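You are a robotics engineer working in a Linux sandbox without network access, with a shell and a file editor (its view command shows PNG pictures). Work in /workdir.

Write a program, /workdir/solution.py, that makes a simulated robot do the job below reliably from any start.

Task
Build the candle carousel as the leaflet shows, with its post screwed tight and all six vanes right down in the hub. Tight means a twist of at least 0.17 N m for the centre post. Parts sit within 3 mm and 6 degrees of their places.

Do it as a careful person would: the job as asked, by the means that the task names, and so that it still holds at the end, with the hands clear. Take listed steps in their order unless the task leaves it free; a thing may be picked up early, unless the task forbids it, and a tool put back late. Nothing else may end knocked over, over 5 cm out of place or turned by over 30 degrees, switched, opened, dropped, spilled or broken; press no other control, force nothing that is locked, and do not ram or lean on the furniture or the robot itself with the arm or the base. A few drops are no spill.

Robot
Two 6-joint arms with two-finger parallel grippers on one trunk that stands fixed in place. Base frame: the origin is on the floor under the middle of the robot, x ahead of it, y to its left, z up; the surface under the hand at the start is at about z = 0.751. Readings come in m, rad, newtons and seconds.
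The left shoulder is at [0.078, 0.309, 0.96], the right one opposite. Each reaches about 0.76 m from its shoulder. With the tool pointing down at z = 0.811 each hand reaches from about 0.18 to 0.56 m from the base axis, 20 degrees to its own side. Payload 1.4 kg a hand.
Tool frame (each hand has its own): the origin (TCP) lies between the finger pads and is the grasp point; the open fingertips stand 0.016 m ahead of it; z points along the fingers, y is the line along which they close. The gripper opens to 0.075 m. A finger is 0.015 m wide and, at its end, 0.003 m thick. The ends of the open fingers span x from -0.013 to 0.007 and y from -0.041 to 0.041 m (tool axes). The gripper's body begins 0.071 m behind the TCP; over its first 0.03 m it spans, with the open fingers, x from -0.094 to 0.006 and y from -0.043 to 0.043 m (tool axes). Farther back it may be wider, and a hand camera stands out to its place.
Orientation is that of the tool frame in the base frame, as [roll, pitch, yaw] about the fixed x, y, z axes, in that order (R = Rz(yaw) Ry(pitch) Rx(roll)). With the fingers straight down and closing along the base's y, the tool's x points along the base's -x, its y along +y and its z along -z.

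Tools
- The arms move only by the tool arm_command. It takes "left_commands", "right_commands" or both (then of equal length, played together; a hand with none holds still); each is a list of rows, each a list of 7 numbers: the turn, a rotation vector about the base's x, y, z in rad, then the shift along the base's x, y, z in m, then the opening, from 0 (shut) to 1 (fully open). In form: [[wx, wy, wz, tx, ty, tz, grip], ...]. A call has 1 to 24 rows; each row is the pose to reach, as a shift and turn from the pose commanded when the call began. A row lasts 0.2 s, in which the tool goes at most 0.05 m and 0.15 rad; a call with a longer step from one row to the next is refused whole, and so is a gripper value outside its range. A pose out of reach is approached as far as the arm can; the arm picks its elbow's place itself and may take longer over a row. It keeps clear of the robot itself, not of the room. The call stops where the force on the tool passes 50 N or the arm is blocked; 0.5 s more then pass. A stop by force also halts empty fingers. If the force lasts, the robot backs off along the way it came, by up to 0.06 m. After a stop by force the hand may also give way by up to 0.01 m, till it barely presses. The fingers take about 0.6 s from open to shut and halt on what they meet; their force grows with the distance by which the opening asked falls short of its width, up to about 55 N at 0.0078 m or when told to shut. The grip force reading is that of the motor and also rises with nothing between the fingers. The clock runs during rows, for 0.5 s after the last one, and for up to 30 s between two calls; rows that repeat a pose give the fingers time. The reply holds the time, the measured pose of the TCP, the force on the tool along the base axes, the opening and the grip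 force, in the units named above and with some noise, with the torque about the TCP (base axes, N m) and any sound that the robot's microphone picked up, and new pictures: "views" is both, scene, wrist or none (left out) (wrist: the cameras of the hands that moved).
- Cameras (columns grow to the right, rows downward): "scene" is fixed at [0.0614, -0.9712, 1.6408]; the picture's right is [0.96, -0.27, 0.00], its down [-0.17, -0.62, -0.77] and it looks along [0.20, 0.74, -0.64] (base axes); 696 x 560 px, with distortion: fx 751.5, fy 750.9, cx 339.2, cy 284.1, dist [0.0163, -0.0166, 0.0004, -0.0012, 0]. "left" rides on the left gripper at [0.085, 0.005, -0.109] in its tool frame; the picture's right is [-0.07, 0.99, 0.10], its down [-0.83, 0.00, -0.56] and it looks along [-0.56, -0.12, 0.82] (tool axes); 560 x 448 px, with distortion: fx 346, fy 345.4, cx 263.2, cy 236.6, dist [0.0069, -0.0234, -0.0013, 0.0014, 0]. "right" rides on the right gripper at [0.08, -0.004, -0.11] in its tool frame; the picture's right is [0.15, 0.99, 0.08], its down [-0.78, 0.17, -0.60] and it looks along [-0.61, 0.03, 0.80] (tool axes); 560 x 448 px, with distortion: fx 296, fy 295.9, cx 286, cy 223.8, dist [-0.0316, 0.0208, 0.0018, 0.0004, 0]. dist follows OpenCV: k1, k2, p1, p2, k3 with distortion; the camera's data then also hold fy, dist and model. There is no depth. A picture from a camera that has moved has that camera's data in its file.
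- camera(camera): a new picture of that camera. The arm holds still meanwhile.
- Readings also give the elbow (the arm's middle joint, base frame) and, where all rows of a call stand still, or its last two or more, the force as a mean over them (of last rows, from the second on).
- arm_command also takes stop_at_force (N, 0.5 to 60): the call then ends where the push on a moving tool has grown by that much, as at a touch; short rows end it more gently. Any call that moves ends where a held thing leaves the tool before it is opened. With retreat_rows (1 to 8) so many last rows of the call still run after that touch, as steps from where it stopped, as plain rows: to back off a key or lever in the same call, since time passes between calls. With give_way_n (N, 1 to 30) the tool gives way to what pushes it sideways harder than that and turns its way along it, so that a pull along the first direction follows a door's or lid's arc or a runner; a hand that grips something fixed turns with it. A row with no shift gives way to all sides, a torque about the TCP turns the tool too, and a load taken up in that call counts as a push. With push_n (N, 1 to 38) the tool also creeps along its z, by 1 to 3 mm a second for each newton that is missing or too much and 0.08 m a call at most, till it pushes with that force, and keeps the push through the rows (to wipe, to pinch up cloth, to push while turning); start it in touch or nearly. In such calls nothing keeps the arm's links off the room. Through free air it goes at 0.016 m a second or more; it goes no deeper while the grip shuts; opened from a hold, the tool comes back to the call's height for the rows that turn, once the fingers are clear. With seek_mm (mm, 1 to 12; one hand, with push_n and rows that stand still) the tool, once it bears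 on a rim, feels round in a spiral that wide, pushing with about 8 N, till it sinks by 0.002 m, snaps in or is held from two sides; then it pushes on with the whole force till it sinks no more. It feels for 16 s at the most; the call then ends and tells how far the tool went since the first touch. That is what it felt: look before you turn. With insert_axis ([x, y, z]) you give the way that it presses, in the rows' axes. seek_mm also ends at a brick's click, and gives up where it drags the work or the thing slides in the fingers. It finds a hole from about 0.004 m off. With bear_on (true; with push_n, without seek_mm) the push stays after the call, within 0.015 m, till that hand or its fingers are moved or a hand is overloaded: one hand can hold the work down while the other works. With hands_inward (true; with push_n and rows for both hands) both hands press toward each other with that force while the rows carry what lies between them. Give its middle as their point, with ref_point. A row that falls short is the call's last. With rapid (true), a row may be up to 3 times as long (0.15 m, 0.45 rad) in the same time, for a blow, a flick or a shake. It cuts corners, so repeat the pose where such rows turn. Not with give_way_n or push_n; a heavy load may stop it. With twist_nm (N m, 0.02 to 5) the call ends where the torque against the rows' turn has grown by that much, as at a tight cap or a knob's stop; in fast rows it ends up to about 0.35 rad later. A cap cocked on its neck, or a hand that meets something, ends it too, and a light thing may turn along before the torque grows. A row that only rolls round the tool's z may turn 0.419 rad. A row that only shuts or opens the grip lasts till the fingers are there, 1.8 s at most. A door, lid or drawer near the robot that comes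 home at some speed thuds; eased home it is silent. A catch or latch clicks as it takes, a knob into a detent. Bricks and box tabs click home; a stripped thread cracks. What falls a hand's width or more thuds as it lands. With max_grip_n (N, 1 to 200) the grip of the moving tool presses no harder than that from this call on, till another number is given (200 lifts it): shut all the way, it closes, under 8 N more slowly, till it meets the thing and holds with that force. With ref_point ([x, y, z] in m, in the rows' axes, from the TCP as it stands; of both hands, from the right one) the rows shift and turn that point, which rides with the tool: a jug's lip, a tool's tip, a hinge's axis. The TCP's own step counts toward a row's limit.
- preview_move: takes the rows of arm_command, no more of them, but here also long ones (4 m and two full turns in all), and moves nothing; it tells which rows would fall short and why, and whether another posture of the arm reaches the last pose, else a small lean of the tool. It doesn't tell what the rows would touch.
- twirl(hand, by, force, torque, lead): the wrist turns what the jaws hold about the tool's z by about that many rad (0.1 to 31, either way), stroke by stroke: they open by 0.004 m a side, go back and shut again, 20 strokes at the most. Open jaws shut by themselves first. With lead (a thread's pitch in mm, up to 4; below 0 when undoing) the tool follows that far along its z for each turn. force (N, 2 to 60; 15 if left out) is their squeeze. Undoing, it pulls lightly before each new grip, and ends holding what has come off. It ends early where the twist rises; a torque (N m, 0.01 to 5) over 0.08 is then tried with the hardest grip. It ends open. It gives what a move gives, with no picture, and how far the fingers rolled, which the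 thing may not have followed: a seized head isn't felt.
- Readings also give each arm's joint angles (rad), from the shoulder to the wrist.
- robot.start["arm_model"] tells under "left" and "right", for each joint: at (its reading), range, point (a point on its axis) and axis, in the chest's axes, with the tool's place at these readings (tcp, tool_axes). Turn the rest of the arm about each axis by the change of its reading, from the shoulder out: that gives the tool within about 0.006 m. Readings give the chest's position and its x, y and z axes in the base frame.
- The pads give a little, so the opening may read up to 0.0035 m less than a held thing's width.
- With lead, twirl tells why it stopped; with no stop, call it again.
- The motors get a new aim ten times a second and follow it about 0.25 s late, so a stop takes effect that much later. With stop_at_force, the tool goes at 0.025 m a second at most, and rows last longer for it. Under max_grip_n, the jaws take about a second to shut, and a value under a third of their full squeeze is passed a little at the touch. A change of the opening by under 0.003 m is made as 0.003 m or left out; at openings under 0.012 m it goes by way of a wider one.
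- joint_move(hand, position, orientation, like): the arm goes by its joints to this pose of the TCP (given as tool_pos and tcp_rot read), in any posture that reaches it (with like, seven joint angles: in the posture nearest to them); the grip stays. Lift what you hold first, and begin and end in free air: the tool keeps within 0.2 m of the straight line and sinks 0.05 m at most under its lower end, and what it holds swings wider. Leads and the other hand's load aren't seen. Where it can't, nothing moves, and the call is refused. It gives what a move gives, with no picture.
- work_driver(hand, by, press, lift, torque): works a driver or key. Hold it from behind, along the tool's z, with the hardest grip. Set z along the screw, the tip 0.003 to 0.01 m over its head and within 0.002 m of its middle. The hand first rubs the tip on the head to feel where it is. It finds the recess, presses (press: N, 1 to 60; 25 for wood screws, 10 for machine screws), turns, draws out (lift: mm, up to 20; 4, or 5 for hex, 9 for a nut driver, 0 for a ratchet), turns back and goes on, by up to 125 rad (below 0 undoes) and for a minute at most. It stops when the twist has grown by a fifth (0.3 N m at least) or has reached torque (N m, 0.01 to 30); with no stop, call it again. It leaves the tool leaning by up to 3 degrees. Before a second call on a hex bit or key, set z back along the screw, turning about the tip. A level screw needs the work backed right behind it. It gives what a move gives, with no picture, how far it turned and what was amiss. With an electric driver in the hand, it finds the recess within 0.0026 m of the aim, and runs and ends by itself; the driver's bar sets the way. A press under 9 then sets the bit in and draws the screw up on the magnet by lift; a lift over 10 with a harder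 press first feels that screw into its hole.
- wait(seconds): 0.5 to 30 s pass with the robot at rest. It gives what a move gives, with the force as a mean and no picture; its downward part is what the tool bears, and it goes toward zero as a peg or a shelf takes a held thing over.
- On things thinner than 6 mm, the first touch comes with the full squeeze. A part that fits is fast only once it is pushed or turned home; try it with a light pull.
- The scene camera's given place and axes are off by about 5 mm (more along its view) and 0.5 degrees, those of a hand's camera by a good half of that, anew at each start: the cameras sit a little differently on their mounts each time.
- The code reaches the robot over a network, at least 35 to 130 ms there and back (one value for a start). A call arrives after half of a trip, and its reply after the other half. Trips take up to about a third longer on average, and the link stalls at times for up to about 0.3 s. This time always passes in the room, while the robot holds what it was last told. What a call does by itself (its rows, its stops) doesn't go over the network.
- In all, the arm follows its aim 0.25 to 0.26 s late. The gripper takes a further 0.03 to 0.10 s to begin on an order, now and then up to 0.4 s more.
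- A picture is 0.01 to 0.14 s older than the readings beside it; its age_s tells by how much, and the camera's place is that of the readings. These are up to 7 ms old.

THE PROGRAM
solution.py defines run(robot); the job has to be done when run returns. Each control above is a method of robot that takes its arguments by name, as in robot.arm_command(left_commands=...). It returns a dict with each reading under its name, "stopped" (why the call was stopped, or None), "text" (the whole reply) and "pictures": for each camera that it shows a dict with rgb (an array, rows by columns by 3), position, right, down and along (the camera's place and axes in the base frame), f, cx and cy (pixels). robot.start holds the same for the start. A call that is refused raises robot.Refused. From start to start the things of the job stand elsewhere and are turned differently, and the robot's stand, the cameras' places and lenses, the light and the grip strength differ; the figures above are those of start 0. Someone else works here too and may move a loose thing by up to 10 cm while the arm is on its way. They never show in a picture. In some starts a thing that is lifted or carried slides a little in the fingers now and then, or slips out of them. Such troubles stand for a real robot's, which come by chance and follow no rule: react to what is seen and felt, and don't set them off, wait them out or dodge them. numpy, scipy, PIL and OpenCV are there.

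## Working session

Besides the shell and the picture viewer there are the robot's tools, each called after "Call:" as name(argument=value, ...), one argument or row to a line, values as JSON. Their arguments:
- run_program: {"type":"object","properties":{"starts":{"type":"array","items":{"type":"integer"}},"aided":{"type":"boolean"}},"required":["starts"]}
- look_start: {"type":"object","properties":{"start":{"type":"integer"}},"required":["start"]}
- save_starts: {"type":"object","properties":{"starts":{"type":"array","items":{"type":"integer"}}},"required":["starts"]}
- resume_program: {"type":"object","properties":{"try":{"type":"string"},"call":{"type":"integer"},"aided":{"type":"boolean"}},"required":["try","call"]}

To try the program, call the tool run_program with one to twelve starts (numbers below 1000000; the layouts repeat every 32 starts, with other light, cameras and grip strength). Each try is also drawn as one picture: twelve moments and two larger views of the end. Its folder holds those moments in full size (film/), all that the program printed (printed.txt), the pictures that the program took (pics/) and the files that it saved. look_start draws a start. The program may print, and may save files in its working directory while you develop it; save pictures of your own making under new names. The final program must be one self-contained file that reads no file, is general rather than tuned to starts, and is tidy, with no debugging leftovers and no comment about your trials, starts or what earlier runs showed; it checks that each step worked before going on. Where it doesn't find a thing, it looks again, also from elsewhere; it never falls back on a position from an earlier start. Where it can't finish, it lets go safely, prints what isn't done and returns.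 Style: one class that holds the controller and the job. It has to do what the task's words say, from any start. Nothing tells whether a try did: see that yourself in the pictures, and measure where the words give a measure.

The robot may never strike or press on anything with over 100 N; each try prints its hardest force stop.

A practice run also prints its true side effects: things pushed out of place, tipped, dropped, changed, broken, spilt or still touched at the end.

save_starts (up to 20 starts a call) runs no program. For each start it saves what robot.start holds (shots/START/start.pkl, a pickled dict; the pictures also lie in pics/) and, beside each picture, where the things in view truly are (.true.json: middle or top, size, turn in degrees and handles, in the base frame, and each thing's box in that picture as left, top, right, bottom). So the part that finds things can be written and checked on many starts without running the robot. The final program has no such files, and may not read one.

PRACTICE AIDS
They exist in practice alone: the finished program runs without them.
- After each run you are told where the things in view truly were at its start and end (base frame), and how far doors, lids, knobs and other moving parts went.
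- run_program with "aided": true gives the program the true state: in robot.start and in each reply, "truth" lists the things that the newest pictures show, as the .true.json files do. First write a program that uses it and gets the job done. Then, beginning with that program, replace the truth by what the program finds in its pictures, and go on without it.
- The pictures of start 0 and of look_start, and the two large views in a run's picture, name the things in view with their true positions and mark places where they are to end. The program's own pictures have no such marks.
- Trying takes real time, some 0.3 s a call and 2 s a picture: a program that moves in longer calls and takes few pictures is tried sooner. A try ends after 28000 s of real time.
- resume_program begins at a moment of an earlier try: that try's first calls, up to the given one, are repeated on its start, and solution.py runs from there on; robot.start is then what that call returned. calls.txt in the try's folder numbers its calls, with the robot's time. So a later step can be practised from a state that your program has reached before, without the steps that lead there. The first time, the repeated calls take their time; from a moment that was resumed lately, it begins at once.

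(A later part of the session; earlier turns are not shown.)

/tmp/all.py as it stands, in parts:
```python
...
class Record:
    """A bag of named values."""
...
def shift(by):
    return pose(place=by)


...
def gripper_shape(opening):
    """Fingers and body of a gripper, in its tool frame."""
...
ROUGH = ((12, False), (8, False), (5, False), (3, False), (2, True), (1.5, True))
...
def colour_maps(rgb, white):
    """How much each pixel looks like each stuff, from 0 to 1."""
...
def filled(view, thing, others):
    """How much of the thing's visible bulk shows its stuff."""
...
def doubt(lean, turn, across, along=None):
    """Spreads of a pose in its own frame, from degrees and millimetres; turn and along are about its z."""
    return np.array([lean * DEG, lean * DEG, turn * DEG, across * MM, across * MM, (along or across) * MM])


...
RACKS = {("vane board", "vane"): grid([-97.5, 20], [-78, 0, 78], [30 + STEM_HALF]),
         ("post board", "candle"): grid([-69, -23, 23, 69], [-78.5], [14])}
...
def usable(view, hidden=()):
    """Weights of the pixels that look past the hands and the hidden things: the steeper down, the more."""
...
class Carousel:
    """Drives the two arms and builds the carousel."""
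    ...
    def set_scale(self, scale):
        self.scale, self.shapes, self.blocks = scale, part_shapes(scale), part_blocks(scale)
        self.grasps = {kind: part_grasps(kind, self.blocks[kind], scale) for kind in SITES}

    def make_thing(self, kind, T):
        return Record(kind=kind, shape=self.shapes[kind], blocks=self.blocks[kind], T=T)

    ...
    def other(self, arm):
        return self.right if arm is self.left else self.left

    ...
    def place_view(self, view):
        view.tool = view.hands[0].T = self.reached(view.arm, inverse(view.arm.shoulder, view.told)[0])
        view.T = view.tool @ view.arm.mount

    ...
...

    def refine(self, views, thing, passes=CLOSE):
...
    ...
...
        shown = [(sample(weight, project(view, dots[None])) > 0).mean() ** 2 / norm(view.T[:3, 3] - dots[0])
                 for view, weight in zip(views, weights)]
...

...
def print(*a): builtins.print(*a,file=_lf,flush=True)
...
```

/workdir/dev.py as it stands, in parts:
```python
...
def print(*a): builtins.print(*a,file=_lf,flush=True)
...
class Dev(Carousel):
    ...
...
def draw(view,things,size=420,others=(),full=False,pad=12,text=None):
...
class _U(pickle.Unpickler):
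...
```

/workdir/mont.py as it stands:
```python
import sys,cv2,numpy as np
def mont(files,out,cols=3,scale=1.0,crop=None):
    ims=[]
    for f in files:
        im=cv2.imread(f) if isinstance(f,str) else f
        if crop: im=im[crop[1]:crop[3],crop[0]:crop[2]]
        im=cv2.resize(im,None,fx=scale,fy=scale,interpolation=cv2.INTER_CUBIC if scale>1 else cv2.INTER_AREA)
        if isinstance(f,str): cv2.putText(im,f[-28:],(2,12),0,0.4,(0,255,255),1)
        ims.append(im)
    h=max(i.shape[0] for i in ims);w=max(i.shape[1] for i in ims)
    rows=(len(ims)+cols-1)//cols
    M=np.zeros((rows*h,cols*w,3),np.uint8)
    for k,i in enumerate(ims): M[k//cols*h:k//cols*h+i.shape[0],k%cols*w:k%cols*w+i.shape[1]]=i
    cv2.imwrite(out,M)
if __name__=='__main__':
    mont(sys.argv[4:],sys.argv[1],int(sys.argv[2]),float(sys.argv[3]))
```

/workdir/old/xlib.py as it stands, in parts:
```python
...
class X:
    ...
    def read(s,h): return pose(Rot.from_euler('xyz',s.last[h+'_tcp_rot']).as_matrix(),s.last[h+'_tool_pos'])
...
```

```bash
        if min(sum(sight.view.arm is arm for sight in sights) for arm in self.arms) < 4:
            raise Setback("the base can't be seen well enough")
        kept, start = [dict(vars(arm)) for arm in self.arms], sights[0].view.T @ sights[0].seen
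        spreads = np.r_[np.array([1, 1, 1.5, 2.5, 2, 3]) * DEG, 0.015, [0.25 * DEG] * 3, [0.7 * MM] * 3]

        def misses(x):
            for arm, values in zip(self.arms, x[5:].reshape(2, -1) * spreads):
                arm.offsets, arm.sag = values[:6], 0.015 + values[6]
                arm.mount = pose(values[7:10], values[10:]) @ arm.seen_mount
            self.base.T = pose((heading(start[:3, 0]) + x[0]) * Z, start[:3, 3] + x[1:4])
            result = [x[5:]]
            for sight in sights:
                self.place_view(sight.view)
                miss = twist(inv(sight.view.T @ shift(x[4] * sight.seen[:3, 3]) @ sight.seen) @ self.base.T)
                miss[2] = wrap(miss[2], np.pi / 2)
                miss = np.linalg.solve(np.linalg.cholesky(2 * sight.spread + np.diag(doubt(.2, .2, .7) ** 2)), miss)
                result.append(miss / (1 + miss @ miss / 20) ** 0.35)
            return np.concatenate(result)

        x = least_squares(misses, np.zeros(5 + 2 * len(spreads)), x_scale="jac").x
        self.log = np.sqrt(np.mean(misses(x) ** 2)), len(sights), len(views)  # dev
        if np.sqrt(np.mean(misses(x) ** 2)) > 1.5:
            for arm, values in zip(self.arms, kept):
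                vars(arm).update(values)
            raise Setback("the views of the base don't agree")
        self.set_scale(self.scale * (1 + x[4]))
        self.base.shape, self.base.blocks, self.table = self.shapes["base"], self.blocks["base"], self.base.T[2, 3]
        for view in views:
            self.place_view(view)

    def around(self, *things):
        """The other things that may hide these."""
        return [other for other in self.things if other not in things and gap(other, things[0]) < 0.25
                and not other.kind == things[0].kind == "base"]

    def refine(self, views, thing, passes=CLOSE):
        """Fits the thing to the views, cups and slots turned onto their places first; tells whether it is there."""
        others = self.around(thing)
        if thing.kind in PERIODS:
            plain = Record(T=thing.T, doubt=thing.doubt, shape=Record(pieces=thing.shape.pieces[:1], marks=[]))
            fit(views, [plain], others, passes[:-2])
            thing.T = plain.T
            bare = len(thing.shape.pieces) == len(self.shapes[thing.kind].pieces)
            spin_onto(views[:1], thing, PERIODS[thing.kind] if bare else 2 * np.pi)
        views = fit(views, [thing], others, passes)
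        return thing.match > 0.55 and min(filled(view, thing, others) for view in views) > 0.75

    @staticmethod
    def best_views(thing, views, weights):
        dots = apply(thing.T, np.vstack([piece.corners for piece in thing.shape.pieces]))
        shown = [(sample(weight, project(view, dots[None])) > 0).mean() ** 2 / norm(view.T[:3, 3] - dots[0])
                 for view, weight in zip(views, weights)]
        return [views[k] for k in np.argsort(shown)[:-4:-1] if shown[k] >= 0.3 * max(shown)]

'''+s[b:]
a=s.index('        dots = apply(guesses[0]');b=s.index('        for T in guesses')
s=s[:a]+'        views, held = self.best_views(self.make_thing(kind, guesses[0]), views, weights), []\n'+s[b:]
a=s.index('    def find_table')
s=s[:a]+'''    def find_table(self, views):
        """Finds the table's front edge, the leaflet and the two boards."""
        green = evidence(views, [usable(view) for view in views], "green", [self.table])[..., 0] > 0.4
        centre = (self.base.T if self.bench is None else self.bench)[1, 3]
        columns = np.flatnonzero(abs(PLACES[0, :, 1] - centre) < 0.3)
        edge = PLACES[ndimage.binary_opening(green, np.ones((5, 5))).argmax(0)[columns], columns]
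        slope, start = theilslopes(edge[:, 0], edge[:, 1], method="joint")[:2]
        if self.bench is None:
            self.bench = pose(-np.arctan(slope) * Z, [start + slope * centre, centre, self.table])
        deep, wide, _ = np.moveaxis(apply(inv(self.bench), PLACES), 2, 0)
        self.area = (deep > 0.008) & (deep < 0.65) & (abs(wide) < 0.6)
        for kind in FIXTURES:
            self.find(kind, 1, views, self.things)

    def find_base(self, views):
        """Puts the base, with what stands on it, where the views show a wide patch of blue."""
        blue = evidence(views, [usable(view) for view in views], "blue", [self.table + BASE_TOP * self.scale])[..., 0]
        score = np.where(self.area, ndimage.gaussian_filter(blue.clip(0, 1), 0.045 / CELL), 0)
        if score.max() < 0.15:
            raise Setback("the base isn't in sight")
        move = shift(PLACES.reshape(-1, 3)[score.argmax()] + self.table * Z - self.base.T[:3, 3])
        for thing in self.stand():
            thing.T = move @ thing.T

    def stand(self):
        """The carousel as far as it is built."""
        return [thing for thing in (self.base, self.hub, self.started) if thing]

    def find_stand(self, views):
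        """Finds the base anew, and then the hub on it."""
        weights = [usable(view) for view in views]
        self.find_base(views)
        for host, spreads in ((self.base, doubt(0.5, 10, 15, 3)), (self.hub, doubt(3, 10, 4, 2))):
            if host:
                before, host.doubt = host.T, spreads
                self.refine(self.best_views(host, views, weights), host, ROUGH[:1] + ROUGH)
                for thing in self.stand()[self.stand().index(host) + 1:]:
                    thing.T = host.T @ inv(before) @ thing.T

    def fence_in(self):
        """Bars the low air all round the work, where other things may stand unseen."""
        rims = [apply(inv(self.bench) @ thing.T, block_dots(thing.blocks, 0.1))[:, None] + ring(0.04, 0, count=4)
                if thing.kind in BOARDS else apply(inv(self.bench), middle(thing)) + ring(0.115, 0, count=4)
                for thing in self.things if thing.kind != "leaflet"]
        deep, wide, _ = np.vstack([rim.reshape(-1, 3) for rim in rims]).T
        left, right = wide.max(), wide.min()
        self.fences = placed([block((0, left, 0), (1, 1, 0.135)), block((0, -1, 0), (1, right, 0.135)),
                              block((deep[wide > -0.1].max(), 0, 0), (1, 1, 0.135)),
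                              block((deep[wide < 0.1].max(), -1, 0), (1, 0, 0.135)),
                              block((-1, max(left, 0.6), 0), (1, 1, 0.22))], self.bench)

    def make_map(self, views):
        """Finds everything anew in these views."""
        fixtures = [thing for thing in self.things if thing.kind in FIXTURES]
        self.find_stand(views)
        self.things = self.stand()
        self.find_table(views)
        self.things += [thing for thing in fixtures if all(thing.kind != found.kind for found in self.things)]
        for kind in ("post", "hub", "candle", "vane"):
            if self.lacking(kind):
                self.find_parts(kind, self.lacking(kind), views)
        if sum(thing.kind in FIXTURES for thing in self.things) < len(FIXTURES):
            raise Setback("the leaflet or a board isn't in sight")
        self.fence_in()

    def survey(self, stray=0.0):
        """Looks over the table, and closely at where a grasp last failed. With a part in hand, only at the stand."""
        free, views = [arm for arm in self.arms if not arm.load], []
        for arm in free:
            views += self.tour(arm, stray)
            for T in self.letdowns[-1:]:
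                views += self.circle(arm, T[:3, 3], 3, [0.2, 0.25])
            self.park(arm)
        if len(free) == 2:
            self.make_map(views)
        else:
            self.find_stand(views)

    def get_bearings(self):
        """A first look at the table, and a first calibration, from high above everything."""
        views, sights = [], []
        self.park(self.left)
        for arm in (self.right, self.left):
            tour = self.tour(arm)
            self.find_fingers(arm, tour)
            views += tour
            self.find_base(tour)
            sights += self.circle(arm, self.base.T[:3, 3], 5, [0.32, 0.36, 0.41, 0.46])
        self.calibrate(sights)
        for view in views:
            self.place_view(view)
        self.make_map(views + sights)

    def tune_arms(self):
        """Calibrates the arms in the postures in which they will work."""
        self.calibrate([view for arm in self.arms
                        for view in self.circle(arm, self.base.T[:3, 3], 7, [0.2, 0.24, 0.28, 0.33])])
        self.survey(0.8)

'''
open(p,'w').write(s)
E
cat > src/o_hands.py <<'E'
    # ------------------------------------------------------------ taking hold and letting go

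    def rate(self, arm, stops, opening, skip=(), least=0.007):
        """Cost of passing through the stops (each one tool pose per way): the tighter reach and room, the higher."""
        slack = self.joints(arm, np.array(stops))[1].min(0)
        costs, within, blocks = np.full(len(slack), np.inf), slack > 0.03, self.obstacles(arm, skip)
        room = np.min([self.clearance(arm, T[within], opening, loaded=False, blocks=blocks) for T in stops], axis=0)
        costs[within] = np.where(room > least, 0.05 / slack[within] + 0.012 / room.clip(least, 0.025), np.inf)
        return costs

    def best_grasp(self, offers, moves=()):
        """The cheapest grasp on offer (arm, thing, grasps) by which the thing can make these moves; None if none can."""
        best = Record(cost=np.inf)
        for arm, thing, grasps in offers:
            poses = thing.T @ grasps.T
            costs = grasps.costs + self.rate(arm, [poses, poses @ shift(-HOVER * Z)], grasps.opening)
            for T in self.letdowns:
                costs += 3 * np.exp(-norm(twist(inv(T) @ poses) / np.repeat([0.5, 0.03], 3), axis=1) ** 2)
            fair = costs < best.cost
            if len(moves) and fair.any():
                costs[fair] += self.rate(arm, [move @ poses[fair] for move in moves], grasps.width, [thing]) / 2
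            k = costs.argmin()
            if costs[k] < best.cost:
                best = Record(cost=costs[k], arm=arm, thing=thing, T=grasps.T[k], width=grasps.width,
                              opening=grasps.opening, final=grasps.costs[k] < RELAY)
        return best if best.cost < np.inf else None

    def locate(self, arm, thing):
        """Sees exactly where the thing is, as this arm reckons."""
        view, start, tries = self.look(arm), thing.T, []
        thing.doubt = doubt(0.7, 6, 8, 4) if thing is self.base else doubt(4, 6, 8, 5)
        for reach in (0, 30):
            thing.T = start
            slide_onto(view, thing, thing.shape.pieces[0].stuff, reach)
            if self.refine([view], thing, ROUGH):
                tries.append((thing.support, thing.T))
        thing.T = max(tries, key=lambda t: t[0], default=(0, start))[1]
        self.log = view, start  # dev
        if not tries:
            raise Setback(f"the {thing.kind} isn't where it was seen")

    def reach_for(self, offers, moves=()):
        """Puts open fingers round the best of the offers, looking on the way; returns the grasp."""
        for _ in range(2):
            grasp = self.best_grasp(offers, moves)
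            if not grasp:
                raise Setback(f"no hand can take hold of the {offers[0][1].kind}")
            arm, thing = grasp.arm, grasp.thing
            arm.aiming = thing.T @ grasp.T
            self.travel(arm, arm.aiming @ shift(-HOVER * Z), grasp.opening)
            self.locate(arm, thing)
            if norm(twist(inv(arm.aiming) @ thing.T @ grasp.T) / np.repeat([4 * DEG, 8 * MM], 3)) < 1:
                break
            offers = [offer for offer in offers if offer[0] is arm and offer[1] is thing]
        self.glide(arm, thing.T @ grasp.T @ shift(-0.02 * Z), 0.005, 1, shake=0.6)
        self.locate(arm, thing)
        self.glide(arm, thing.T @ grasp.T @ shift(-0.003 * Z), 0.003, shake=0.6)
        self.settle(arm, thing.T @ grasp.T, 0.8 * MM, 12, 0.7)
        if norm((self.tool(arm) - self.aim(arm))[:3, 3]) > 3 * MM:
            raise Setback(f"the fingers don't get round the {thing.kind}")
        return grasp

    def holds(self, arm):
        return max(arm.grasp.width - 4 * MM, 0.4 * MM) < self.width(arm) < arm.grasp.width + 2 * MM

    def take(self, grasp, squeeze):
        """Closes the fingers on the thing."""
        arm = grasp.arm
        arm.grasp = grasp
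        self.grip(arm, 0, squeeze)
        if not self.holds(arm):
            self.grip(arm, grasp.opening)
            raise Setback(f"the fingers missed the {grasp.thing.kind}")
        arm.load, arm.hold = grasp.thing, inv(self.tool(arm)) @ grasp.thing.T

    def let_go(self, arm, play=0.009):
        """Opens the fingers a little and draws the hand back."""
        if arm.opening == 0:
            self.grip(arm, min(self.width(arm) + play + 1.5 * MM, OPEN))
        arm.load = arm.aiming = None
        poses = self.aim(arm) @ shift(np.linspace(0, -0.035, 13)[:, None] * Z)
        count = np.argmax(np.r_[self.joints(arm, poses)[1] < -0.015, True])
        if count:
            self.follow(arm, poses[:count], 0.4)
        arm.droop = np.zeros(6)

    def see_hold(self, arm):
        """Sees how the load sits between the fingers."""
        view, part = self.look(arm), arm.load
        part.doubt = doubt(8, 5, 3)
        self.log = view, part.T  # dev
        if not self.holds(arm) or not self.refine([view], part, ROUGH):
            raise Setback(f"the {part.kind} isn't in the fingers as it was taken")
        arm.hold = inv(view.tool) @ part.T

    def offers(self, arms, parts):
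        """All grasps of loose parts; those by which the arm can also fit the part cost least."""
        result, kind = [], parts[0].kind
        (first, *rest), (least, best, most) = self.grasps[kind], FITS[kind].leans
        for arm in arms:
            toward = heading(self.base.T[:3, 3] - arm.shoulder)
            seat = self.seats(kind)[0] if kind == "vane" else shift(self.seats(kind)[0, 2, 3] * Z)
            seats = pose((toward - first.yaw * DEG)[:, None] * Z, self.base.T[:3, 3]) @ seat
            seats[:, 2, 3] += self.host(kind).T[2, 3] - self.base.T[2, 3]
            slack = self.joints(arm, shift([[0 * Z], [0.035 * Z]]) @ seats @ first.T)[1].min(0)
            fits = (first.lean >= least) & (first.lean <= most) & (slack > 0.08) & np.isfinite(first.costs)
            costs = np.where(fits, abs(first.lean - best) / 40 + 0.1 / slack.clip(0.08), first.costs)
            families = [Record(**{**vars(first), "costs": costs})] + rest
            result += [(arm, part, grasps) for grasps in families for part in parts]
        return result

    def pick(self, kind):
        """Picks up the loose part of this kind that is easiest to get; returns the arm."""
        parts = [thing for thing in self.things if thing.kind == kind and thing not in self.stand()]
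        if not parts:
            raise Setback(f"no loose {kind} is in sight")
        free = [part for part in parts if not self.covered(part)]
        grasp = self.reach_for(self.offers(self.arms, free or parts), [shift(LIFT * Z)])
        arm, start = grasp.arm, self.aim(grasp.arm)
        self.take(grasp, min(FITS[kind].squeeze, 40))
        grasp.thing.rest = grasp.thing.T
        for height in (LIFT / 2, LIFT):
            self.glide(arm, shift(height * Z) @ start, 0.0016, shake=0.5)
            if self.aim(arm)[2, 3] - self.tool(arm)[2, 3] > 0.008:
                self.glide(arm, start, 0.002, shake=0.5)
                self.grip(arm, grasp.opening)
                raise Setback(f"the {kind} sticks")
        self.see_hold(arm)
        arm.aiming = None
        return arm

    def covered(self, part):
        """Whether another loose part lies over this one."""
        blocks = [b for other in self.around(part) if other.kind in SITES for b in placed(other.blocks, other.T)]
        dots = apply(part.T, block_dots(part.blocks, 0.006))
        return distance(blocks, dots + np.arange(0.006, LIFT, 0.002)[:, None, None] * Z, 0.001).min() < 0

    def hand_over(self, giver):
        """Holds the load out over the table, where the other hand takes it by a better grasp; returns that arm."""
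        taker, part, meant = self.other(giver), giver.load, giver.meant
        offers, place = self.offers([taker], [part]), self.base.T[:3, 3] * [1, 0, 1] + 0.32 * Z
        yaw, lean, roll = grid([-25, 0, 25], [30, 55, 80], np.arange(-90, 91, 30)).T * DEG
        poses = shift(place) @ hand_turn(heading(place - giver.shoulder) + yaw, lean) @ pose(roll[:, None] * Z)
        poses = poses[self.joints(giver, poses)[1] > 0.08]
        poses, costs = poses[self.clearance(giver, poses) > 0.025], []
        for T in poses:
            giver.meant, part.T = self.joints(giver, T)[0], T @ giver.hold
            costs.append(getattr(self.best_grasp(offers), "cost", np.inf))
        giver.meant, part.T = meant, self.tool(giver) @ giver.hold
        if not np.isfinite(costs).any():
            raise Setback(f"the {part.kind} can't be handed over")
        self.travel(giver, poses[np.argmin(costs)])
        self.settle(giver, self.aim(giver), 2 * MM, 10)
        self.see_hold(giver)
        self.take(self.reach_for(offers), min(FITS[part.kind].squeeze, 40))
        self.let_go(giver, 0.018)
        self.park(giver)
        self.see_hold(taker)
        taker.aiming = None
        return taker

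    def put_down(self, arm):
        """Sets the load down on a free spot of the table, the way up that it was found."""
        part = arm.load
        places = PLACES[::8, ::8][self.area[::8, ::8]]
        places = places[(apply(inv(self.bench), places)[:, 0] > 0.08) & (norm(places - arm.shoulder * [1, 1, 0], axis=1) < 0.6)]
        lie = shift(-part.rest[:3, 3]) @ part.rest
        lie[2, 3] = self.table - apply(lie, block_dots(part.blocks))[:, 2].min()
        poses = (pose(np.arange(12)[:, None, None] * 30 * DEG * Z, places) @ lie @ inv(arm.hold)).reshape(-1, 4, 4)
        slack = self.joints(arm, poses)[1]
        above = self.choose(arm, shift(0.02 * Z) @ poses[slack > 0.08], -slack[slack > 0.08], 0.019)
        self.travel(arm, above)
        self.glide(arm, shift(-0.021 * Z) @ above, 0.001, 2, shake=0.4)
        self.let_go(arm, 0.018)

E
cat > src/p_job.py <<'E'
    # ------------------------------------------------------------ moving the stand

    def handles(self, thing, sites, leans, round_=True, play=0.018):
        """Offers, for the free arms, to hold a standing thing by these sites (frame in the thing, site)."""
        offers = []
        for T, site in sites:
            grasps = make_grasps(site, self.scale, round_, leans, play)
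            grasps.T, grasps.costs = T @ grasps.T, grasps.costs + abs(grasps.lean - 22) / 40
            offers += [(arm, thing, grasps) for arm in self.arms if not arm.load]
        return offers

    def stand_handles(self):
        if self.fitted["post"]:
            return self.handles(self.base, [(self.seats("post")[0], SITES["post"][0])], (15, 60))
        return self.handles(self.base, [(np.eye(4), (cup + 27 * Z, 0, 2 * CUP_R, 4, 0)) for cup in CUPS], (0, 45))

    def shove(self, grasp, moves):
        """Leads what the fingers are round through these moves, and leaves it there."""
        arm = grasp.arm
        self.follow(arm, moves[np.r_[:len(moves), -1, -1]] @ self.aim(arm), 0.3)
        self.let_go(arm)
        grasp.thing.T = self.aim(arm) @ shift(0.035 * Z) @ inv(grasp.T)
        self.locate(arm, grasp.thing)
        self.park(arm)

    def place_stand(self, gain=0.015):
        """Slides the base to where both arms reach it best, if that is better by this much."""
        here, radius = self.base.T[:3, 3], BASE_R * self.scale
        places = here + np.vstack([0 * Z, grid(*[np.arange(-0.2, 0.201, 0.01)] * 2, [0])])
        others = [thing for thing in self.things if thing not in self.stand()]
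        blocks = [b for thing in others for b in placed(thing.blocks, thing.T)]
        room = distance(blocks, np.linspace(here, places, 12) + 0.004 * Z, 0.2) - radius
        deep = apply(inv(self.bench), places)[:, 0]
        near = np.min([norm((places - middle(thing))[:, :2], axis=1) for thing in others], axis=0)
        costs = (np.max([norm((places - arm.shoulder)[:, :2], axis=1) for arm in self.arms], axis=0).clip(0.43)
                 + (0.35 - places[:, 0]).clip(0) + 0.6 * (0.115 - deep).clip(0) + 5 * (radius + 0.02 - deep).clip(0)
                 + (0.15 - near).clip(0) + (0.025 - room[-1]).clip(0) + 0.05 * norm(places - here, axis=1))
        best = np.argmin(costs + (room.min(0) < min(0.012, room[0, 0] - 1 * MM)))
        if costs[best] > costs[0] - gain or self.hub or self.started:
            return
        moves = shift(np.linspace(0, 1, 22)[:, None] * (places[best] - here))
        grasp = self.reach_for(self.stand_handles(), moves[[10, -1]])
        self.take(grasp, 40)
        self.shove(grasp, moves)

    def swing(self, by, start=0.0):
        """Moves that turn clockwise about the post, from start by this many degrees."""
        turns = start + np.linspace(0, by, int(abs(by) / 6) + 2)[1:, None]
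        return about(self.base.T[:3, 3], -turns * DEG * Z)

    def turn_host(self, host):
        """Turns the stand by its post, or the hub by a vane between loose fingers, to bring the next seat near."""
        if host is self.base:
            moves = self.swing(45)
            grasp = self.reach_for(self.stand_handles(), moves[-1:])
            self.take(grasp, 40)
        else:
            vanes = [(self.seats("vane")[k], ((19, 0, 1), 0, 3.8, 4, 0)) for k in self.fitted["vane"]]
            turns = -np.linspace(0, 66, 17)[:, None] * DEG * Z
            grasp = self.reach_for(self.handles(host, vanes, (0, 30), False, 0.012), about(host.T[:3, 3], turns[[8, -1]]))
            moves = about(host.T[:3, 3], turns)
        self.shove(grasp, moves)

    # ------------------------------------------------------------ fitting

    def host(self, kind):
        return self.hub if kind == "vane" else self.base

    def seats(self, kind):
        seats = FITS[kind].seats.copy()
        seats[:, :3, 3] *= self.scale
        return seats

    def lacking(self, kind):
        """How many parts of this kind are still loose."""
        return len(FITS[kind].seats) - len(self.fitted[kind]) - bool(self.started and self.started.kind == kind)

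    def choose_seat(self, arm):
        """Gives the load the free seat that the arm reaches best; tells whether there is one."""
        part, kind = arm.load, arm.load.kind
        free = [k for k in range(len(FITS[kind].seats)) if k not in self.fitted[kind]]
        numbers, spins = grid(free, [0] if kind == "vane" else range(0, 360, 10)).astype(int).T
        seats = self.seats(kind)[numbers] @ pose(spins[:, None] * DEG * Z)
        home = self.host(kind).T @ seats @ inv(arm.hold)
        stops = [home, shift((FITS[kind].entry * self.scale + 0.014) * Z) @ home, home @ shift(-0.03 * Z)]
        stops += [self.swing(60)[-1] @ home] * (kind == "post")
        costs = self.rate(arm, stops, arm.grasp.width + 0.009, least=0.002 if kind == "vane" else 0.006)
        part.number, part.seat = numbers[costs.argmin()], seats[costs.argmin()]
        self.log = costs.min()  # dev
        return costs.min() < np.inf

    def over_seat(self, arm, height):
        """The tool's pose that holds the load this high above its seat."""
        return self.host(arm.load.kind).T @ arm.load.seat @ shift(height * Z) @ inv(arm.hold)

    def watch_seat(self, arm, part):
        fit_ = FITS[part.kind]
        mouth = apply(self.host(part.kind).T @ part.seat, (fit_.foot + fit_.entry) * self.scale * Z)
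        self.watch(self.other(arm), mouth, 12 if part.kind == "hub" else 22, 0.17)

    def measure(self, arm, part):
        """Sees with both cameras how the part stands to its seat: its height, its foot's miss and its skew."""
        views, host = [self.look(arm), self.look(self.other(arm))], self.host(part.kind)
        part.doubt = doubt(6, 6 if part.kind in ("vane", "hub") else 0.1, 4)
        host.doubt = doubt(0.5, 10, 6, 4) if host is self.base else doubt(3, 10, 6, 4)
        views = fit(views, [part, host], self.around(part, host), ROUGH[:1] + ROUGH, (0.6 * DEG, 3 * MM))
        self.log = views  # dev
        if min(part.match, host.match) < 0.55:
            raise Setback(f"the {part.kind} or its seat isn't where it should be")
        if arm.load:
            arm.hold = inv(views[0].tool) @ part.T
        off = inv(host.T @ part.seat) @ part.T
        foot = apply(off, FITS[part.kind].foot * self.scale * Z)
        skew = norm(twist(off)[:3]) if part.kind == "vane" else angle(off[:3, 2], Z)
        return Record(height=off[2, 3], miss=norm(foot[:2]), skew=skew)

    def start_part(self, arm):
        """Lines the load up over its seat under the other hand's camera, and lowers it into the seat's mouth."""
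        part = arm.load
        entry = FITS[part.kind].entry * self.scale
        self.travel(arm, self.over_seat(arm, entry + 0.016))
        self.watch_seat(arm, part)
        self.see_hold(arm)
        self.locate(arm, self.host(part.kind))
        self.measure(arm, part)
        for gap_ in (7, 3, 3, 3, 3):
            self.settle(arm, self.over_seat(arm, entry + gap_ * MM), 0.3 * MM)
            off = self.measure(arm, part)
            if gap_ == 3 and off.miss < 0.6 * MM and off.skew < 1.5 * DEG:
                break
        above = self.aim(arm)
        self.follow(arm, between(above, self.over_seat(arm, entry - 0.006), np.arange(1, 25) / 24), 0.4)
        off = self.measure(arm, part)
        if off.miss > 1.5 * MM or off.height > entry + 1 * MM:
            self.glide(arm, shift(0.01 * Z) @ above, 0.002, shake=0.4)
            raise Setback(f"the {part.kind} missed its seat")
        self.started = part
        return off

    def ease_off(self, arm, push):
        """Takes the push away without moving the tool."""
        self.follow(arm, between(self.aim(arm), self.tool(arm), np.linspace(0, 1, 8)), 0, np.linspace(push, 0, 8))

    def push_home(self, arm, off):
        """Pushes the load down, harder each time, till it is seen to sit."""
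        part, push = arm.load, 0
        self.grip(arm, 0, FITS[part.kind].squeeze)
        for harder in FITS[part.kind].pushes:
            parts = (np.arange(1, 19) / 12).clip(0, 1)
            self.follow(arm, between(self.aim(arm), self.over_seat(arm, -1 * MM), parts),
                        np.r_[[0.5] * 14, 0.3, 0, 0, 0], push + parts * (harder - push))
            push, before, off = harder, off, self.measure(arm, part)
            if off.height < 0.4 * MM or off.height < 1 * MM and before.height - off.height < 0.3 * MM or off.miss > 3 * MM:
                break
        self.ease_off(arm, push)

    def twist_felt(self, arm):
        """The torque about the post with which it resists the hand."""
        force, torque = (np.array(self.reply[f"{arm.side}_ft_{key}"]) for key in ("force", "torque"))
        return (torque + np.cross(self.tool(arm)[:3, 3] - self.base.T[:3, 3], force))[2]

    def tighten(self, arm, stroke):
        """Turns the post while pressing the base onto the table, till it resists; returns the greatest twist."""
        start, push, twists = self.aim(arm), 30, []
        self.follow(arm, [start] * 8, 0, np.linspace(0, push, 8))
        for turned in range(0, stroke, 4):
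            self.follow(arm, self.swing(4, turned)[[-1] * 3] @ start, 0, push)
            twists.append(self.twist_felt(arm))
            if twists[-1] > 0.55 or sum(felt > 0.3 for felt in twists) > 3:
                break
        self.log = twists  # dev
        self.ease_off(arm, push)
        return max(twists)

    def screw_home(self, post):
        """Screws the post down stroke by stroke, then tightens it; returns the arm."""
        offers = self.handles(post, [(np.eye(4), SITES["post"][0])], (15, 60))
        stroke = next((by for by in (80, 60) if self.best_grasp(offers, self.swing(by + 10)[-1:])), 40)
        grasp = self.reach_for(offers, self.swing(stroke + 10)[-1:])
        arm, hard = grasp.arm, False
        grip_at = shift(-self.spot(post, SITES["post"][0][0])) @ self.aim(arm)
        self.watch_seat(arm, post)
        self.measure(arm, post)
        for _ in range(2400 // stroke):
            before = self.base.T
            self.take(grasp, 200 if hard else 30)
            felt = self.tighten(arm, stroke) if hard else 0
            if not hard:
                self.follow(arm, self.swing(stroke) @ self.aim(arm), 0.3, 4)
                self.log = self.twist_felt(arm)  # dev
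                self.ease_off(arm, 4)
            self.grip(arm, grasp.opening)
            arm.load = None
            self.locate(arm, self.base)
            dragged = abs(wrap(heading(self.base.T[:3, 0]) - heading(before[:3, 0]), np.pi / 2)) > 4 * DEG
            post.T = self.base.T @ shift((inv(before) @ post.T)[2, 3] * Z)
            off = self.measure(arm, post)
            if felt > TIGHT and off.height < 1 * MM:
                return arm
            hard = hard or dragged or off.height < 0.3 * MM
            goal = shift(self.spot(post, SITES["post"][0][0])) @ grip_at
            back = wrap(heading(goal[:3, 1]) - heading(self.aim(arm)[:3, 1])) / DEG
            self.follow(arm, self.swing(-back, back) @ goal, 0.3)
            self.settle(arm, goal, 1 * MM, 8, 0.7)
        raise Setback("the post doesn't come tight")

    def install(self, kind):
        """Fetches a part, fits it and checks that it sits. After a setback it goes on from where things stand."""
        part = self.started
        if not part:
            arm = next((arm for arm in self.arms if arm.load), None)
            if not arm:
                self.place_stand(0.04)
                arm = self.pick(kind)
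            for _ in range(3):
                if not arm.grasp.final:
                    arm = self.hand_over(arm)
            for turns in range(9):
                if self.choose_seat(arm):
                    break
                if turns == 8:
                    raise Setback(f"no seat can be reached with the {kind}")
                self.park(arm)
                self.turn_host(self.host(kind))
            off, part = self.start_part(arm), arm.load
        elif kind != "post":
            site = ((12, 0, 3), 0, 3.8, 5, 0) if kind == "vane" else SITES[kind][0]
            offers = self.handles(part, [(np.eye(4), site)], FITS[kind].leans[::2], kind != "vane", 0.011)
            grasp = self.reach_for(offers)
            arm = grasp.arm
            self.take(grasp, FITS[kind].squeeze)
            self.watch_seat(arm, part)
            off = self.measure(arm, part)
        if kind == "post":
            for arm in self.arms:
                if arm.load:
                    self.follow(arm, self.swing(60) @ self.aim(arm), 0.3, 4)
                    self.ease_off(arm, 4)
                    self.let_go(arm, 0.018)
                    self.park(self.other(arm))
            arm = self.screw_home(part)
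        else:
            self.push_home(arm, off)
        self.let_go(arm)
        off = self.measure(arm, part)
        if off.height > 1.5 * MM or off.miss > 2 * MM or off.skew > 5 * DEG:
            raise Setback(f"the {kind} doesn't sit right down")
        self.fitted[kind].append(part.number)
        self.started = None
        if kind == "hub":
            self.hub = part
        else:
            host = self.host(kind)
            host.shape = joined(host.shape, part.shape, inv(host.T) @ part.T)
            host.blocks = host.blocks + placed(part.blocks, inv(host.T) @ part.T)
            self.things.remove(part)
        self.park(self.other(arm))
        self.park(arm)

    # ------------------------------------------------------------ the job

    def free_hands(self, keep):
        """After a setback: lets go of what stands, lifts away what is carried and, unless it is kept, sets it down."""
        for arm in self.arms:
            if arm.aiming is not None:
                self.letdowns.append(arm.aiming)
            carried = arm.load and arm.load not in (*self.stand(), self.other(arm).load) and self.holds(arm)
            if not carried and (arm.load or arm.aiming is not None):
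                self.let_go(arm)
            arm.aiming = None
        for arm in sorted(self.arms, key=lambda arm: bool(arm.load)):
            if arm.load and not keep:
                self.put_down(arm)
            self.park(arm)

    def persist(self, task, *arguments):
        """Does a task; after each setback it frees the hands, looks again and has another go."""
        for attempt in range(ATTEMPTS):
            try:
                if attempt:
                    self.free_hands(keep=attempt % 2)
                    if self.bench is not None:
                        self.survey(1.5)
                return task(*arguments)
            except (Setback, self.robot.Refused) as why:
                print(f"Setback: {why}.")
                self.on_setback()  # dev
        raise Setback("no further way to try")

    def build(self):
        try:
            for task in (self.get_bearings, self.place_stand, self.tune_arms):
                self.persist(task)
            for kind, fit_ in FITS.items():
                while len(self.fitted[kind]) < len(fit_.seats):
                    self.persist(self.install, kind)
            print("The carousel is built.")
        except Setback:
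            left = {kind: len(fit_.seats) - len(self.fitted[kind]) for kind, fit_ in FITS.items()}
            print("Not done. Still to fit:", ", ".join(f"{count} {kind}" for kind, count in left.items() if count))
            self.free_hands(keep=False)
E
python3 - <<'E'
def sub(p,a,b,n=1):
    s=open(p).read();assert a in s,(p,a);open(p,'w').write(s.replace(a,b,n))
sub('/workdir/src/m_class.py','TABLE_GUESS = 0.751\n','TABLE_GUESS = 0.751\nTIGHT = 0.25\nATTEMPTS = 6\n')
sub('/workdir/src/m_class.py','load=None, white','load=None, aiming=None,\n                     white')
E
cat > dev.py <<'E'

# ================================================================ development only
import pickle,time,builtins,os,traceback,sys
np.set_printoptions(precision=3,suppress=True,linewidth=200,legacy='1.25')
_lf=open('out.txt','w')
def print(*a): builtins.print(*a,file=_lf,flush=True)
def mm(v): return (np.asarray(v)*1e3).round(1)
def fm(v,k=1): return '('+' '.join('%.*f'%(k,x) for x in np.ravel(v))+')'
def tw(T): t=twist(T);return '%sd %smm'%(fm(t[:3]/DEG),fm(t[3:]*1e3))
NAMES={'base':'carousel base','post':'centre post','hub':'vane hub','candle':'candle','vane':'wooden vane','leaflet':'leaflet','post board':'post board','vane board':'vane board'}
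CEN={'post':[0,0,72.8],'hub':[0,0,12],'candle':[0,0,37],'vane':[38.3,0,-5.5],'base':[0,0,15.5]}
class Spy:
    def __init__(s,r): s.r=r;s.start=r.start;s.Refused=r.Refused;s.n=0;s.truth={};s.t=0;s.last_truth=[];s.note(r.start)
    def note(s,r):
        s.t=r.get('time',s.t)
        if r.get('truth') is not None and r.get('pictures'): s.last_truth=r['truth']
    def __getattr__(s,k):
        def f(**kw):
            s.n+=1;r=getattr(s.r,k)(**kw);s.note(r)
            ex=[l for l in r['text'].split('\n') if l and not l.startswith(('time','left_','right_','chest','taken','left joints','right joints'))]
            if ex:print('  !#%d'%s.n,k,' | '.join(ex)[:260])
            return r
        return f
class Stop(Exception):pass
class Dev(Carousel):
    limit=99
    def __init__(s,robot):
        Carousel.__init__(s,Spy(robot));os.makedirs('views',exist_ok=True)
    def say(s,*a): print('#%d t%.0f'%(s.robot.n,s.robot.t),*a)
    def look(s,arm):
        v=Carousel.look(s,arm);v.n=s.robot.n;v.truth=s.robot.last_truth
        pickle.dump(dict(rgb=v.rgb.round().astype(np.uint8),valid=np.packbits(v.valid>0),focal=v.focal,centre=v.centre,T=v.T,tool=v.tool,told=v.told,side=arm.side,opening=v.opening,white=arm.white,other=(s.width(s.other(arm)),v.hands[1].T),truth=v.truth,scale=s.scale,table=s.table,things=s.things),open('views/%04d.pkl'%v.n,'wb'))
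        return v
    def true(s,name,near=None):
        L=[t for t in s.robot.last_truth if t['name'].endswith(name) and 'centre' in t]
        if near is not None:L.sort(key=lambda t:norm(np.array(t['centre'])-near))
        return L
    def vs(s,t,TR=None):
        c=s.spot(t,CEN.get(t.kind,[0,0,0]));L=[u for u in TR or s.robot.last_truth if u['name'].endswith(NAMES[t.kind]) and 'centre' in u]
        if not L:return ''
        u=min(L,key=lambda u:norm(u['centre']-c))
        return 'err%s tilt %.0f/%d'%(fm((c-u['centre'])*1e3,0),angle(t.T[:3,2],Z)/DEG,u['tilt'])+(' dyaw %.0f'%(wrap(heading(t.T[:3,0])-u['yaw']*DEG)/DEG) if t.kind=='vane' else '')
    def check(s,tag):
        s.say('CHECKPOINT',tag);pickle.dump({**{k:v for k,v in vars(s).items() if k not in('robot','reply','log')},'n':s.robot.n,'last_reply':{k:v for k,v in s.reply.items() if k!='pictures'}},open('state_%d.pkl'%s.robot.n,'wb'))
    def st(s,arm):
        T=s.tool(arm);A=s.aim(arm)
        return 'lag%s F%s w%.1f'%(fm((T[:3,3]-A[:3,3])*1e3),fm(s.reply[arm.side+'_ft_force'],0),s.reply[arm.side+'_width']*1e3)
    def snap(s,view,things,tag,**k): cv2.imwrite('views/%04d_%s.jpg'%(view.n,tag),draw(view,things,text='%d %s'%(view.n,tag),**k),[1,92])
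    def calibrate(s,V):
        s.log=None
        try:Carousel.calibrate(s,V)
        finally:s.say('cal',s.log,'scale %.3f'%(s.scale*1e3),[round(b['size'][0]/.14,3) for b in s.true('base')],s.vs(s.base))
    def make_map(s,V):
        try:Carousel.make_map(s,V)
        finally:
            TR=[t for v in V for t in v.truth];s.say('map',len(s.things),'missing',{k:n for k in FITS for n in [s.lacking(k)-sum(t.kind==k and t not in s.stand() for t in s.things)] if n},'edge %.2f'%s.bench[0,3],'base',fm(s.base.T[:3,3],3),'%.2f'%s.base.match)
            for t in s.things:
                if t.kind in SITES and(t.T[2,2]<.99 or t.match<.7):print('     ',t.kind,fm(middle(t),2),'%.2f'%t.match,s.vs(t,TR))
    def locate(s,arm,t):
        s.log=None
        try:Carousel.locate(s,arm,t)
        finally:
            if s.log:s.say(' locate',t.kind,tw(inv(s.log[1])@t.T),'m%.2f'%t.match,s.vs(t));s.snap(s.log[0],[t],'loc',pad=25)
    def see_hold(s,arm):
        t=arm.load
        try:Carousel.see_hold(s,arm)
        finally:s.say(' held',tw(inv(s.log[1])@t.T),'m%.2f'%getattr(t,'match',0),s.st(arm));s.snap(s.log[0],[t],'held',pad=25)
    def reach_for(s,offers,moves=()):
        g=Carousel.reach_for(s,offers,moves);s.say('grasp',g.arm.side,g.thing.kind,'cost %.1f'%g.cost,'final' if g.final else 'relay','w%.0f'%(g.width*1e3),'lean %.0f'%(angle(g.T[:3,2],-Z)/DEG),'slack %.2f'%s.joints(g.arm,s.aim(g.arm))[1],s.st(g.arm));return g
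    def take(s,g,f):
        try:Carousel.take(s,g,f)
        except Setback:s.say(' take',s.st(g.arm));raise
    def choose_seat(s,arm):
        r=Carousel.choose_seat(s,arm);s.say('seat',arm.load.number,'cost %.1f'%s.log);return r
    def measure(s,arm,t):
        h=s.host(t.kind)
        try:return Carousel.measure(s,arm,t)
        finally:
            o=inv(h.T@t.seat)@t.T;f=apply(o,FITS[t.kind].foot*s.scale*Z);b=s.true('base')
            s.say('  meas',t.kind,'h%.1f'%(o[2,3]*1e3),fm(f[:2]*1e3),fm(twist(o)[:3]/DEG if t.kind=='vane' else o[:2,2]/DEG),'m%.2f %.2f'%(t.match,h.match),s.st(arm),*['B%s %d %d'%(fm(np.array(u['centre'][:2])*1e3,0),u['yaw'],u['tilt']) for u in b],*['P%d'%u['yaw'] for u in s.true(NAMES['post' if t.kind=='post' else 'hub'])[:t.kind in('post','vane')]])
            for v in s.log:s.snap(v,[t,h],'meas',pad=15)
    def tighten(s,arm,stroke):
        r=Carousel.tighten(s,arm,stroke);s.say('tighten',fm(s.log,2));return r
    def on_setback(s):
        s.say('   at',' > '.join(f.name for f in traceback.extract_tb(sys.exc_info()[2])[1:]));s.check('setback');Dev.limit-=1
        if Dev.limit<=0:raise Stop()
    def persist(s,task,*a):
        name=task.__name__
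        if not a:
            if name in vars(s).setdefault('passed',[]):return
        s.check(name+' '+' '.join(a))
        if s.until and s.until(s,name,*a):raise Stop()
        Carousel.persist(s,task,*a);s.passed.append(name)
def draw(view,things,size=420,others=(),full=False,pad=12,text=None):
    U=[project(view,apply(t.T,outline(view,t,[o for o in [*things,*others] if o is not t]+view.hands,2)[0])) for t in things]
    uv=np.vstack(U+[np.zeros((0,2))]);ins=(uv>0).all(1)&(uv<view.valid.shape[::-1]).all(1)
    lo,hi=(np.zeros(2),np.array(view.valid.shape[::-1],float)) if full or not ins.any() else (uv[ins].min(0)-pad,uv[ins].max(0)+pad)
    k=size/(hi-lo).max()
    im=cv2.warpAffine(view.rgb[...,::-1],np.array([[k,0,-lo[0]*k],[0,k,-lo[1]*k]]),(size,int(size*0.8) if full else size),flags=cv2.INTER_CUBIC).clip(0,255).astype(np.uint8)
    for j,u in enumerate(U):
        for p in ((u-lo)*k).clip(-1e4,1e4): cv2.circle(im,tuple((p*16).astype(int)),11 if k>1.5 else 5,[(255,255,0),(255,0,255),(0,255,0)][j%3],-1,cv2.LINE_AA,4)
    if text:cv2.putText(im,text,(2,12),0,0.42,(0,0,0),3);cv2.putText(im,text,(2,12),0,0.42,(0,255,255),1)
    return im
class _U(pickle.Unpickler):
    def find_class(s,m,n): return Record if n in('Record','SimpleNamespace') else super().find_class(m,n)
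import types as _t
Record.__reduce__=lambda s:(_t.SimpleNamespace,(),{k:v for k,v in vars(s).items() if k!='log'})
def resume(robot,path):
    s=Dev.__new__(Dev);s.robot=Spy(robot);s.reply=robot.start;os.makedirs('views',exist_ok=True);vars(s).update(_U(open('/workdir/runs/'+path,'rb')).load());s.robot.n=s.n
    s.set_scale(s.scale);return s
def go(robot,state=None,until=None,limit=99,recover=False):
    Dev.limit=limit;s=resume(robot,state) if state else Dev(robot);Dev.until=staticmethod(until) if until else None;t=time.time();c=time.process_time()
    try:
        if recover:s.free_hands(True);s.survey(1.5)
        s.build()
    except Stop:pass
    except Exception:print(traceback.format_exc())
    s.say('END real %.0f cpu %.0f'%(time.time()-t,time.process_time()-c),{k:len(v) for k,v in s.fitted.items()});return s
E
cat > x1.py <<'E'
def run(robot):
    go(robot,until=lambda s,n,*a:len(s.fitted['candle'])>0,limit=1)
E
./mk.sh x1.py; df -h . | tail -1
```

```text
/dev/vda        252G  2.7G   79G   4% /
```

Call:
run_program(
  starts=[0],
  aided=true,
)

```text
start 0: the program ran to its end; ended at 104 s after 51 calls; force stops 0; side effects: none; picture: runs/024_start0/film.png
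truly, at the start (base frame, m): carousel base middle [0.431, -0.03, 0.769], turned -178.0 degrees; thin red candle middle [0.345, -0.229, 0.808], turned 84.0 degrees; thin red candle middle [0.347, -0.281, 0.808], turned -5.0 degrees; thin red candle middle [0.349, -0.332, 0.808], turned -32.0 degrees; thin red candle middle [0.351, -0.384, 0.808], turned 1.0 degrees; vane hub middle [0.448, -0.176, 0.776], turned 145.0 degrees; wooden vane middle [0.27, 0.297, 0.764], turned -68.0 degrees; wooden vane middle [0.405, 0.321, 0.785], turned -86.0 degrees; wooden vane middle [0.542, 0.326, 0.764], turned 5.0 degrees; wooden vane middle [0.327, 0.183, 0.785], turned -86.0 degrees; wooden vane middle [0.415, 0.189, 0.785], turned -86.0 degrees; wooden vane middle [0.502, 0.196, 0.785], turned -86.0 degrees; centre post middle [0.493, -0.36, 0.844], turned -51.0 degrees; mould half middle [0.472, 0.507, 0.805], turned 126.0 degrees; vane board middle [0.41, 0.253, 0.768], turned -86.0 degrees; carousel post board middle [0.435, -0.303, 0.766], turned -88.0 degrees
truly, at the end (base frame, m): carousel base middle [0.431, -0.03, 0.769], turned -178.0 degrees; thin red candle middle [0.345, -0.229, 0.808], turned 84.0 degrees; thin red candle middle [0.347, -0.281, 0.808], turned -5.0 degrees; thin red candle middle [0.349, -0.332, 0.808], turned -32.0 degrees; thin red candle middle [0.351, -0.384, 0.808], turned 1.0 degrees; vane hub middle [0.448, -0.176, 0.776], turned 145.0 degrees; wooden vane middle [0.27, 0.297, 0.764], turned -68.0 degrees; wooden vane middle [0.405, 0.321, 0.785], turned -86.0 degrees; wooden vane middle [0.542, 0.326, 0.764], turned 5.0 degrees; wooden vane middle [0.327, 0.183, 0.785], turned -86.0 degrees; wooden vane middle [0.415, 0.189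, 0.785], turned -86.0 degrees; wooden vane middle [0.502, 0.196, 0.785], turned -86.0 degrees; centre post middle [0.493, -0.36, 0.844], turned -51.0 degrees; carousel post board middle [0.435, -0.303, 0.766], turned -88.0 degrees; mould half middle [0.472, 0.507, 0.805], turned 126.0 degrees; carousel leaflet middle [0.686, -0.064, 0.884], turned -87.0 degrees
```

```bash
cd /workdir && cat $(ls -d runs/* | tail -1)/out.txt | cut -c1-220
```

```text
#0 t0 CHECKPOINT get_bearings 
#49 t83 cal (0.7875265247425933, 10, 10) scale 1.114 [1.121] err(2 12 -5) tilt 0/0
#49 t83 map 16 missing {} edge 0.22 base (0.433 -0.014 0.746) 0.88
      vane (0.32 0.19 0.78) 0.57 err(-2 9 -6) tilt 2/2 dyaw 2
      vane (0.41 0.21 0.78) 0.60 err(-3 16 -7) tilt 2/2 dyaw 1
      vane (0.53 0.35 0.76) 0.94 err(-8 20 -11) tilt 37/37 dyaw 1
      vane (0.42 0.24 0.75) 0.76 err(7 60 -29) tilt 145/2 dyaw 106
#49 t83 CHECKPOINT place_stand 
#51 t104  locate base (-0.0 -0.0 -0.0)d (0.0 0.0 0.0)mm m0.77 err(2 16 -6) tilt 1/0
Setback: the base isn't where it was seen.
#51 t104    at place_stand > reach_for > reach_for > locate > locate
#51 t104 CHECKPOINT setback
#51 t104 END real 98 cpu 21 {'post': 0, 'candle': 0, 'hub': 0, 'vane': 0}
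```

```bash
cd /workdir && cat > core.py <<'E'
import glob,os
_src=''.join(open(_f).read() for _f in sorted(glob.glob('/workdir/src/[a-y]_*.py')))+open('/workdir/dev.py').read().replace("_lf=open('out.txt','w')","_lf=sys.stdout")
open('/tmp/all.py','w').write(_src);exec(compile(_src,'/tmp/all.py','exec'))
from mont import mont
def rundir(run): return glob.glob('/workdir/runs/%s'%(run if '_' in run else run+'*'))[0]
def loadf(f):
    v=Record(**_U(open(f,'rb')).load());v.rgb=v.rgb.astype(np.float32);v.n=int(f.split('/')[-1][:-4])
    if v.valid.ndim==1:v.valid=np.unpackbits(v.valid).reshape(v.rgb.shape[:2])
    v.valid=v.valid.astype(np.float32);v.maps=colour_maps(v.rgb,v.white)
    v.hands=[Record(shape=gripper_shape(v.opening),T=v.tool),Record(shape=gripper_shape(v.other[0]),T=v.other[1])];return v
def load(run,n): return loadf(rundir(run)+'/views/%04d.pkl'%n)
def state(run,n,views=None):
    """controller + views (range of call numbers) re-placed with the calibration"""
    D=rundir(run);s=Carousel.__new__(Carousel);vars(s).update(_U(open(D+'/state_%s.pkl'%n,'rb')).load());s.set_scale(s.scale);V=[];TR={};s.reply=getattr(s,'last_reply',None)
    for f in sorted(glob.glob(D+'/views/*.pkl')):
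        if views and views[0]<=int(f.split('/')[-1][:-4])<=views[1]:
            v=loadf(f);v.arm=getattr(s,v.side);v.white=v.arm.white;v.maps=colour_maps(v.rgb,v.white);s.place_view(v);V.append(v)
            for t in v.truth or []:
                if 'centre' in t:TR[(t['name'],tuple(t['centre']))]=t
    return s,V,list(TR.values())
def bgr(v): return v.rgb[...,::-1].astype(np.uint8).copy()
def named(TR,n): return [t for t in TR if t['name'].endswith(n)]
def grey(m,size=None):
    im=cv2.cvtColor((m*255).clip(0,255).astype(np.uint8),cv2.COLOR_GRAY2BGR);return cv2.resize(im,(size,int(size*.8)),interpolation=cv2.INTER_AREA) if size else im
E
cat > /tmp/t.py <<'E'
import sys;sys.path.insert(0,'/workdir')
from core import *
s,V,TR=state('024',51,(0,51));v=V[-1]
b=s.base;b.doubt=doubt(.7,6,8,4);print(s.refine([v],b,ROUGH),b.match,filled(v,b,[]))
I=[draw(v,[b],420,full=True),grey(v.maps['blue'],420)]
V=V[:-1];W=[usable(v) for v in V];bd=[t for t in s.things if t.kind=='vane board'][0];print(Dev.vs(s,bd,TR),bd.match)
s.things=[t for t in s.things if t.kind!='vane']
for p in RACKS['vane board','vane']:
    t=s.make_thing('vane',bd.T@shift(p*s.scale));T0=t.T;t.doubt=doubt(1.5,3,5,2);U=s.best_views(t,V,W);r=s.refine(U,t);print(p,r,round(t.match,2),[(u.n,round(filled(u,t,s.around(t)),2)) for u in U],tw(inv(T0)@t.T))
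    if p[1]==0 and p[0]<0:I+=[draw(u,[t,bd],420,full=True) for u in U]
mont(I,'v/a.png',3,1)
E
export OMP_NUM_THREADS=1; python3 /tmp/t.py
```

```text
False 0.7721139430284858 0.7226389716653263
err(-9 21 -23) tilt 0/0 0.5741971207087486
[-97.5 -78.   35.8] False 0.09 [(18, 0.54), (22, 0.87), (27, 0.21)] (0.1 -0.3 -0.2)d (-3.6 -1.1 0.5)mm
[-97.5   0.   35.8] True 0.71 [(27, 1.0), (18, 0.99), (5, 0.99)] (-0.5 0.9 -0.4)d (3.6 -4.1 -0.9)mm
[-97.5  78.   35.8] False 0.11 [(35, 0.27), (27, 0.25), (7, 0.76)] (-0.0 -0.0 1.6)d (-0.2 5.7 0.4)mm
[ 20.  -78.   35.8] True 0.57 [(47, 1.0), (45, 1.0), (29, 1.0)] (0.5 1.8 0.7)d (9.6 3.1 1.1)mm
[20.   0.  35.8] True 0.6 [(47, 1.0), (33, 0.99), (29, 1.0)] (0.7 2.3 0.1)d (5.0 5.0 0.9)mm
[20.  78.  35.8] True 0.97 [(33, 1.0), (31, 1.0), (35, 1.0)] (-0.1 1.6 0.4)d (2.9 3.9 0.8)mm
```

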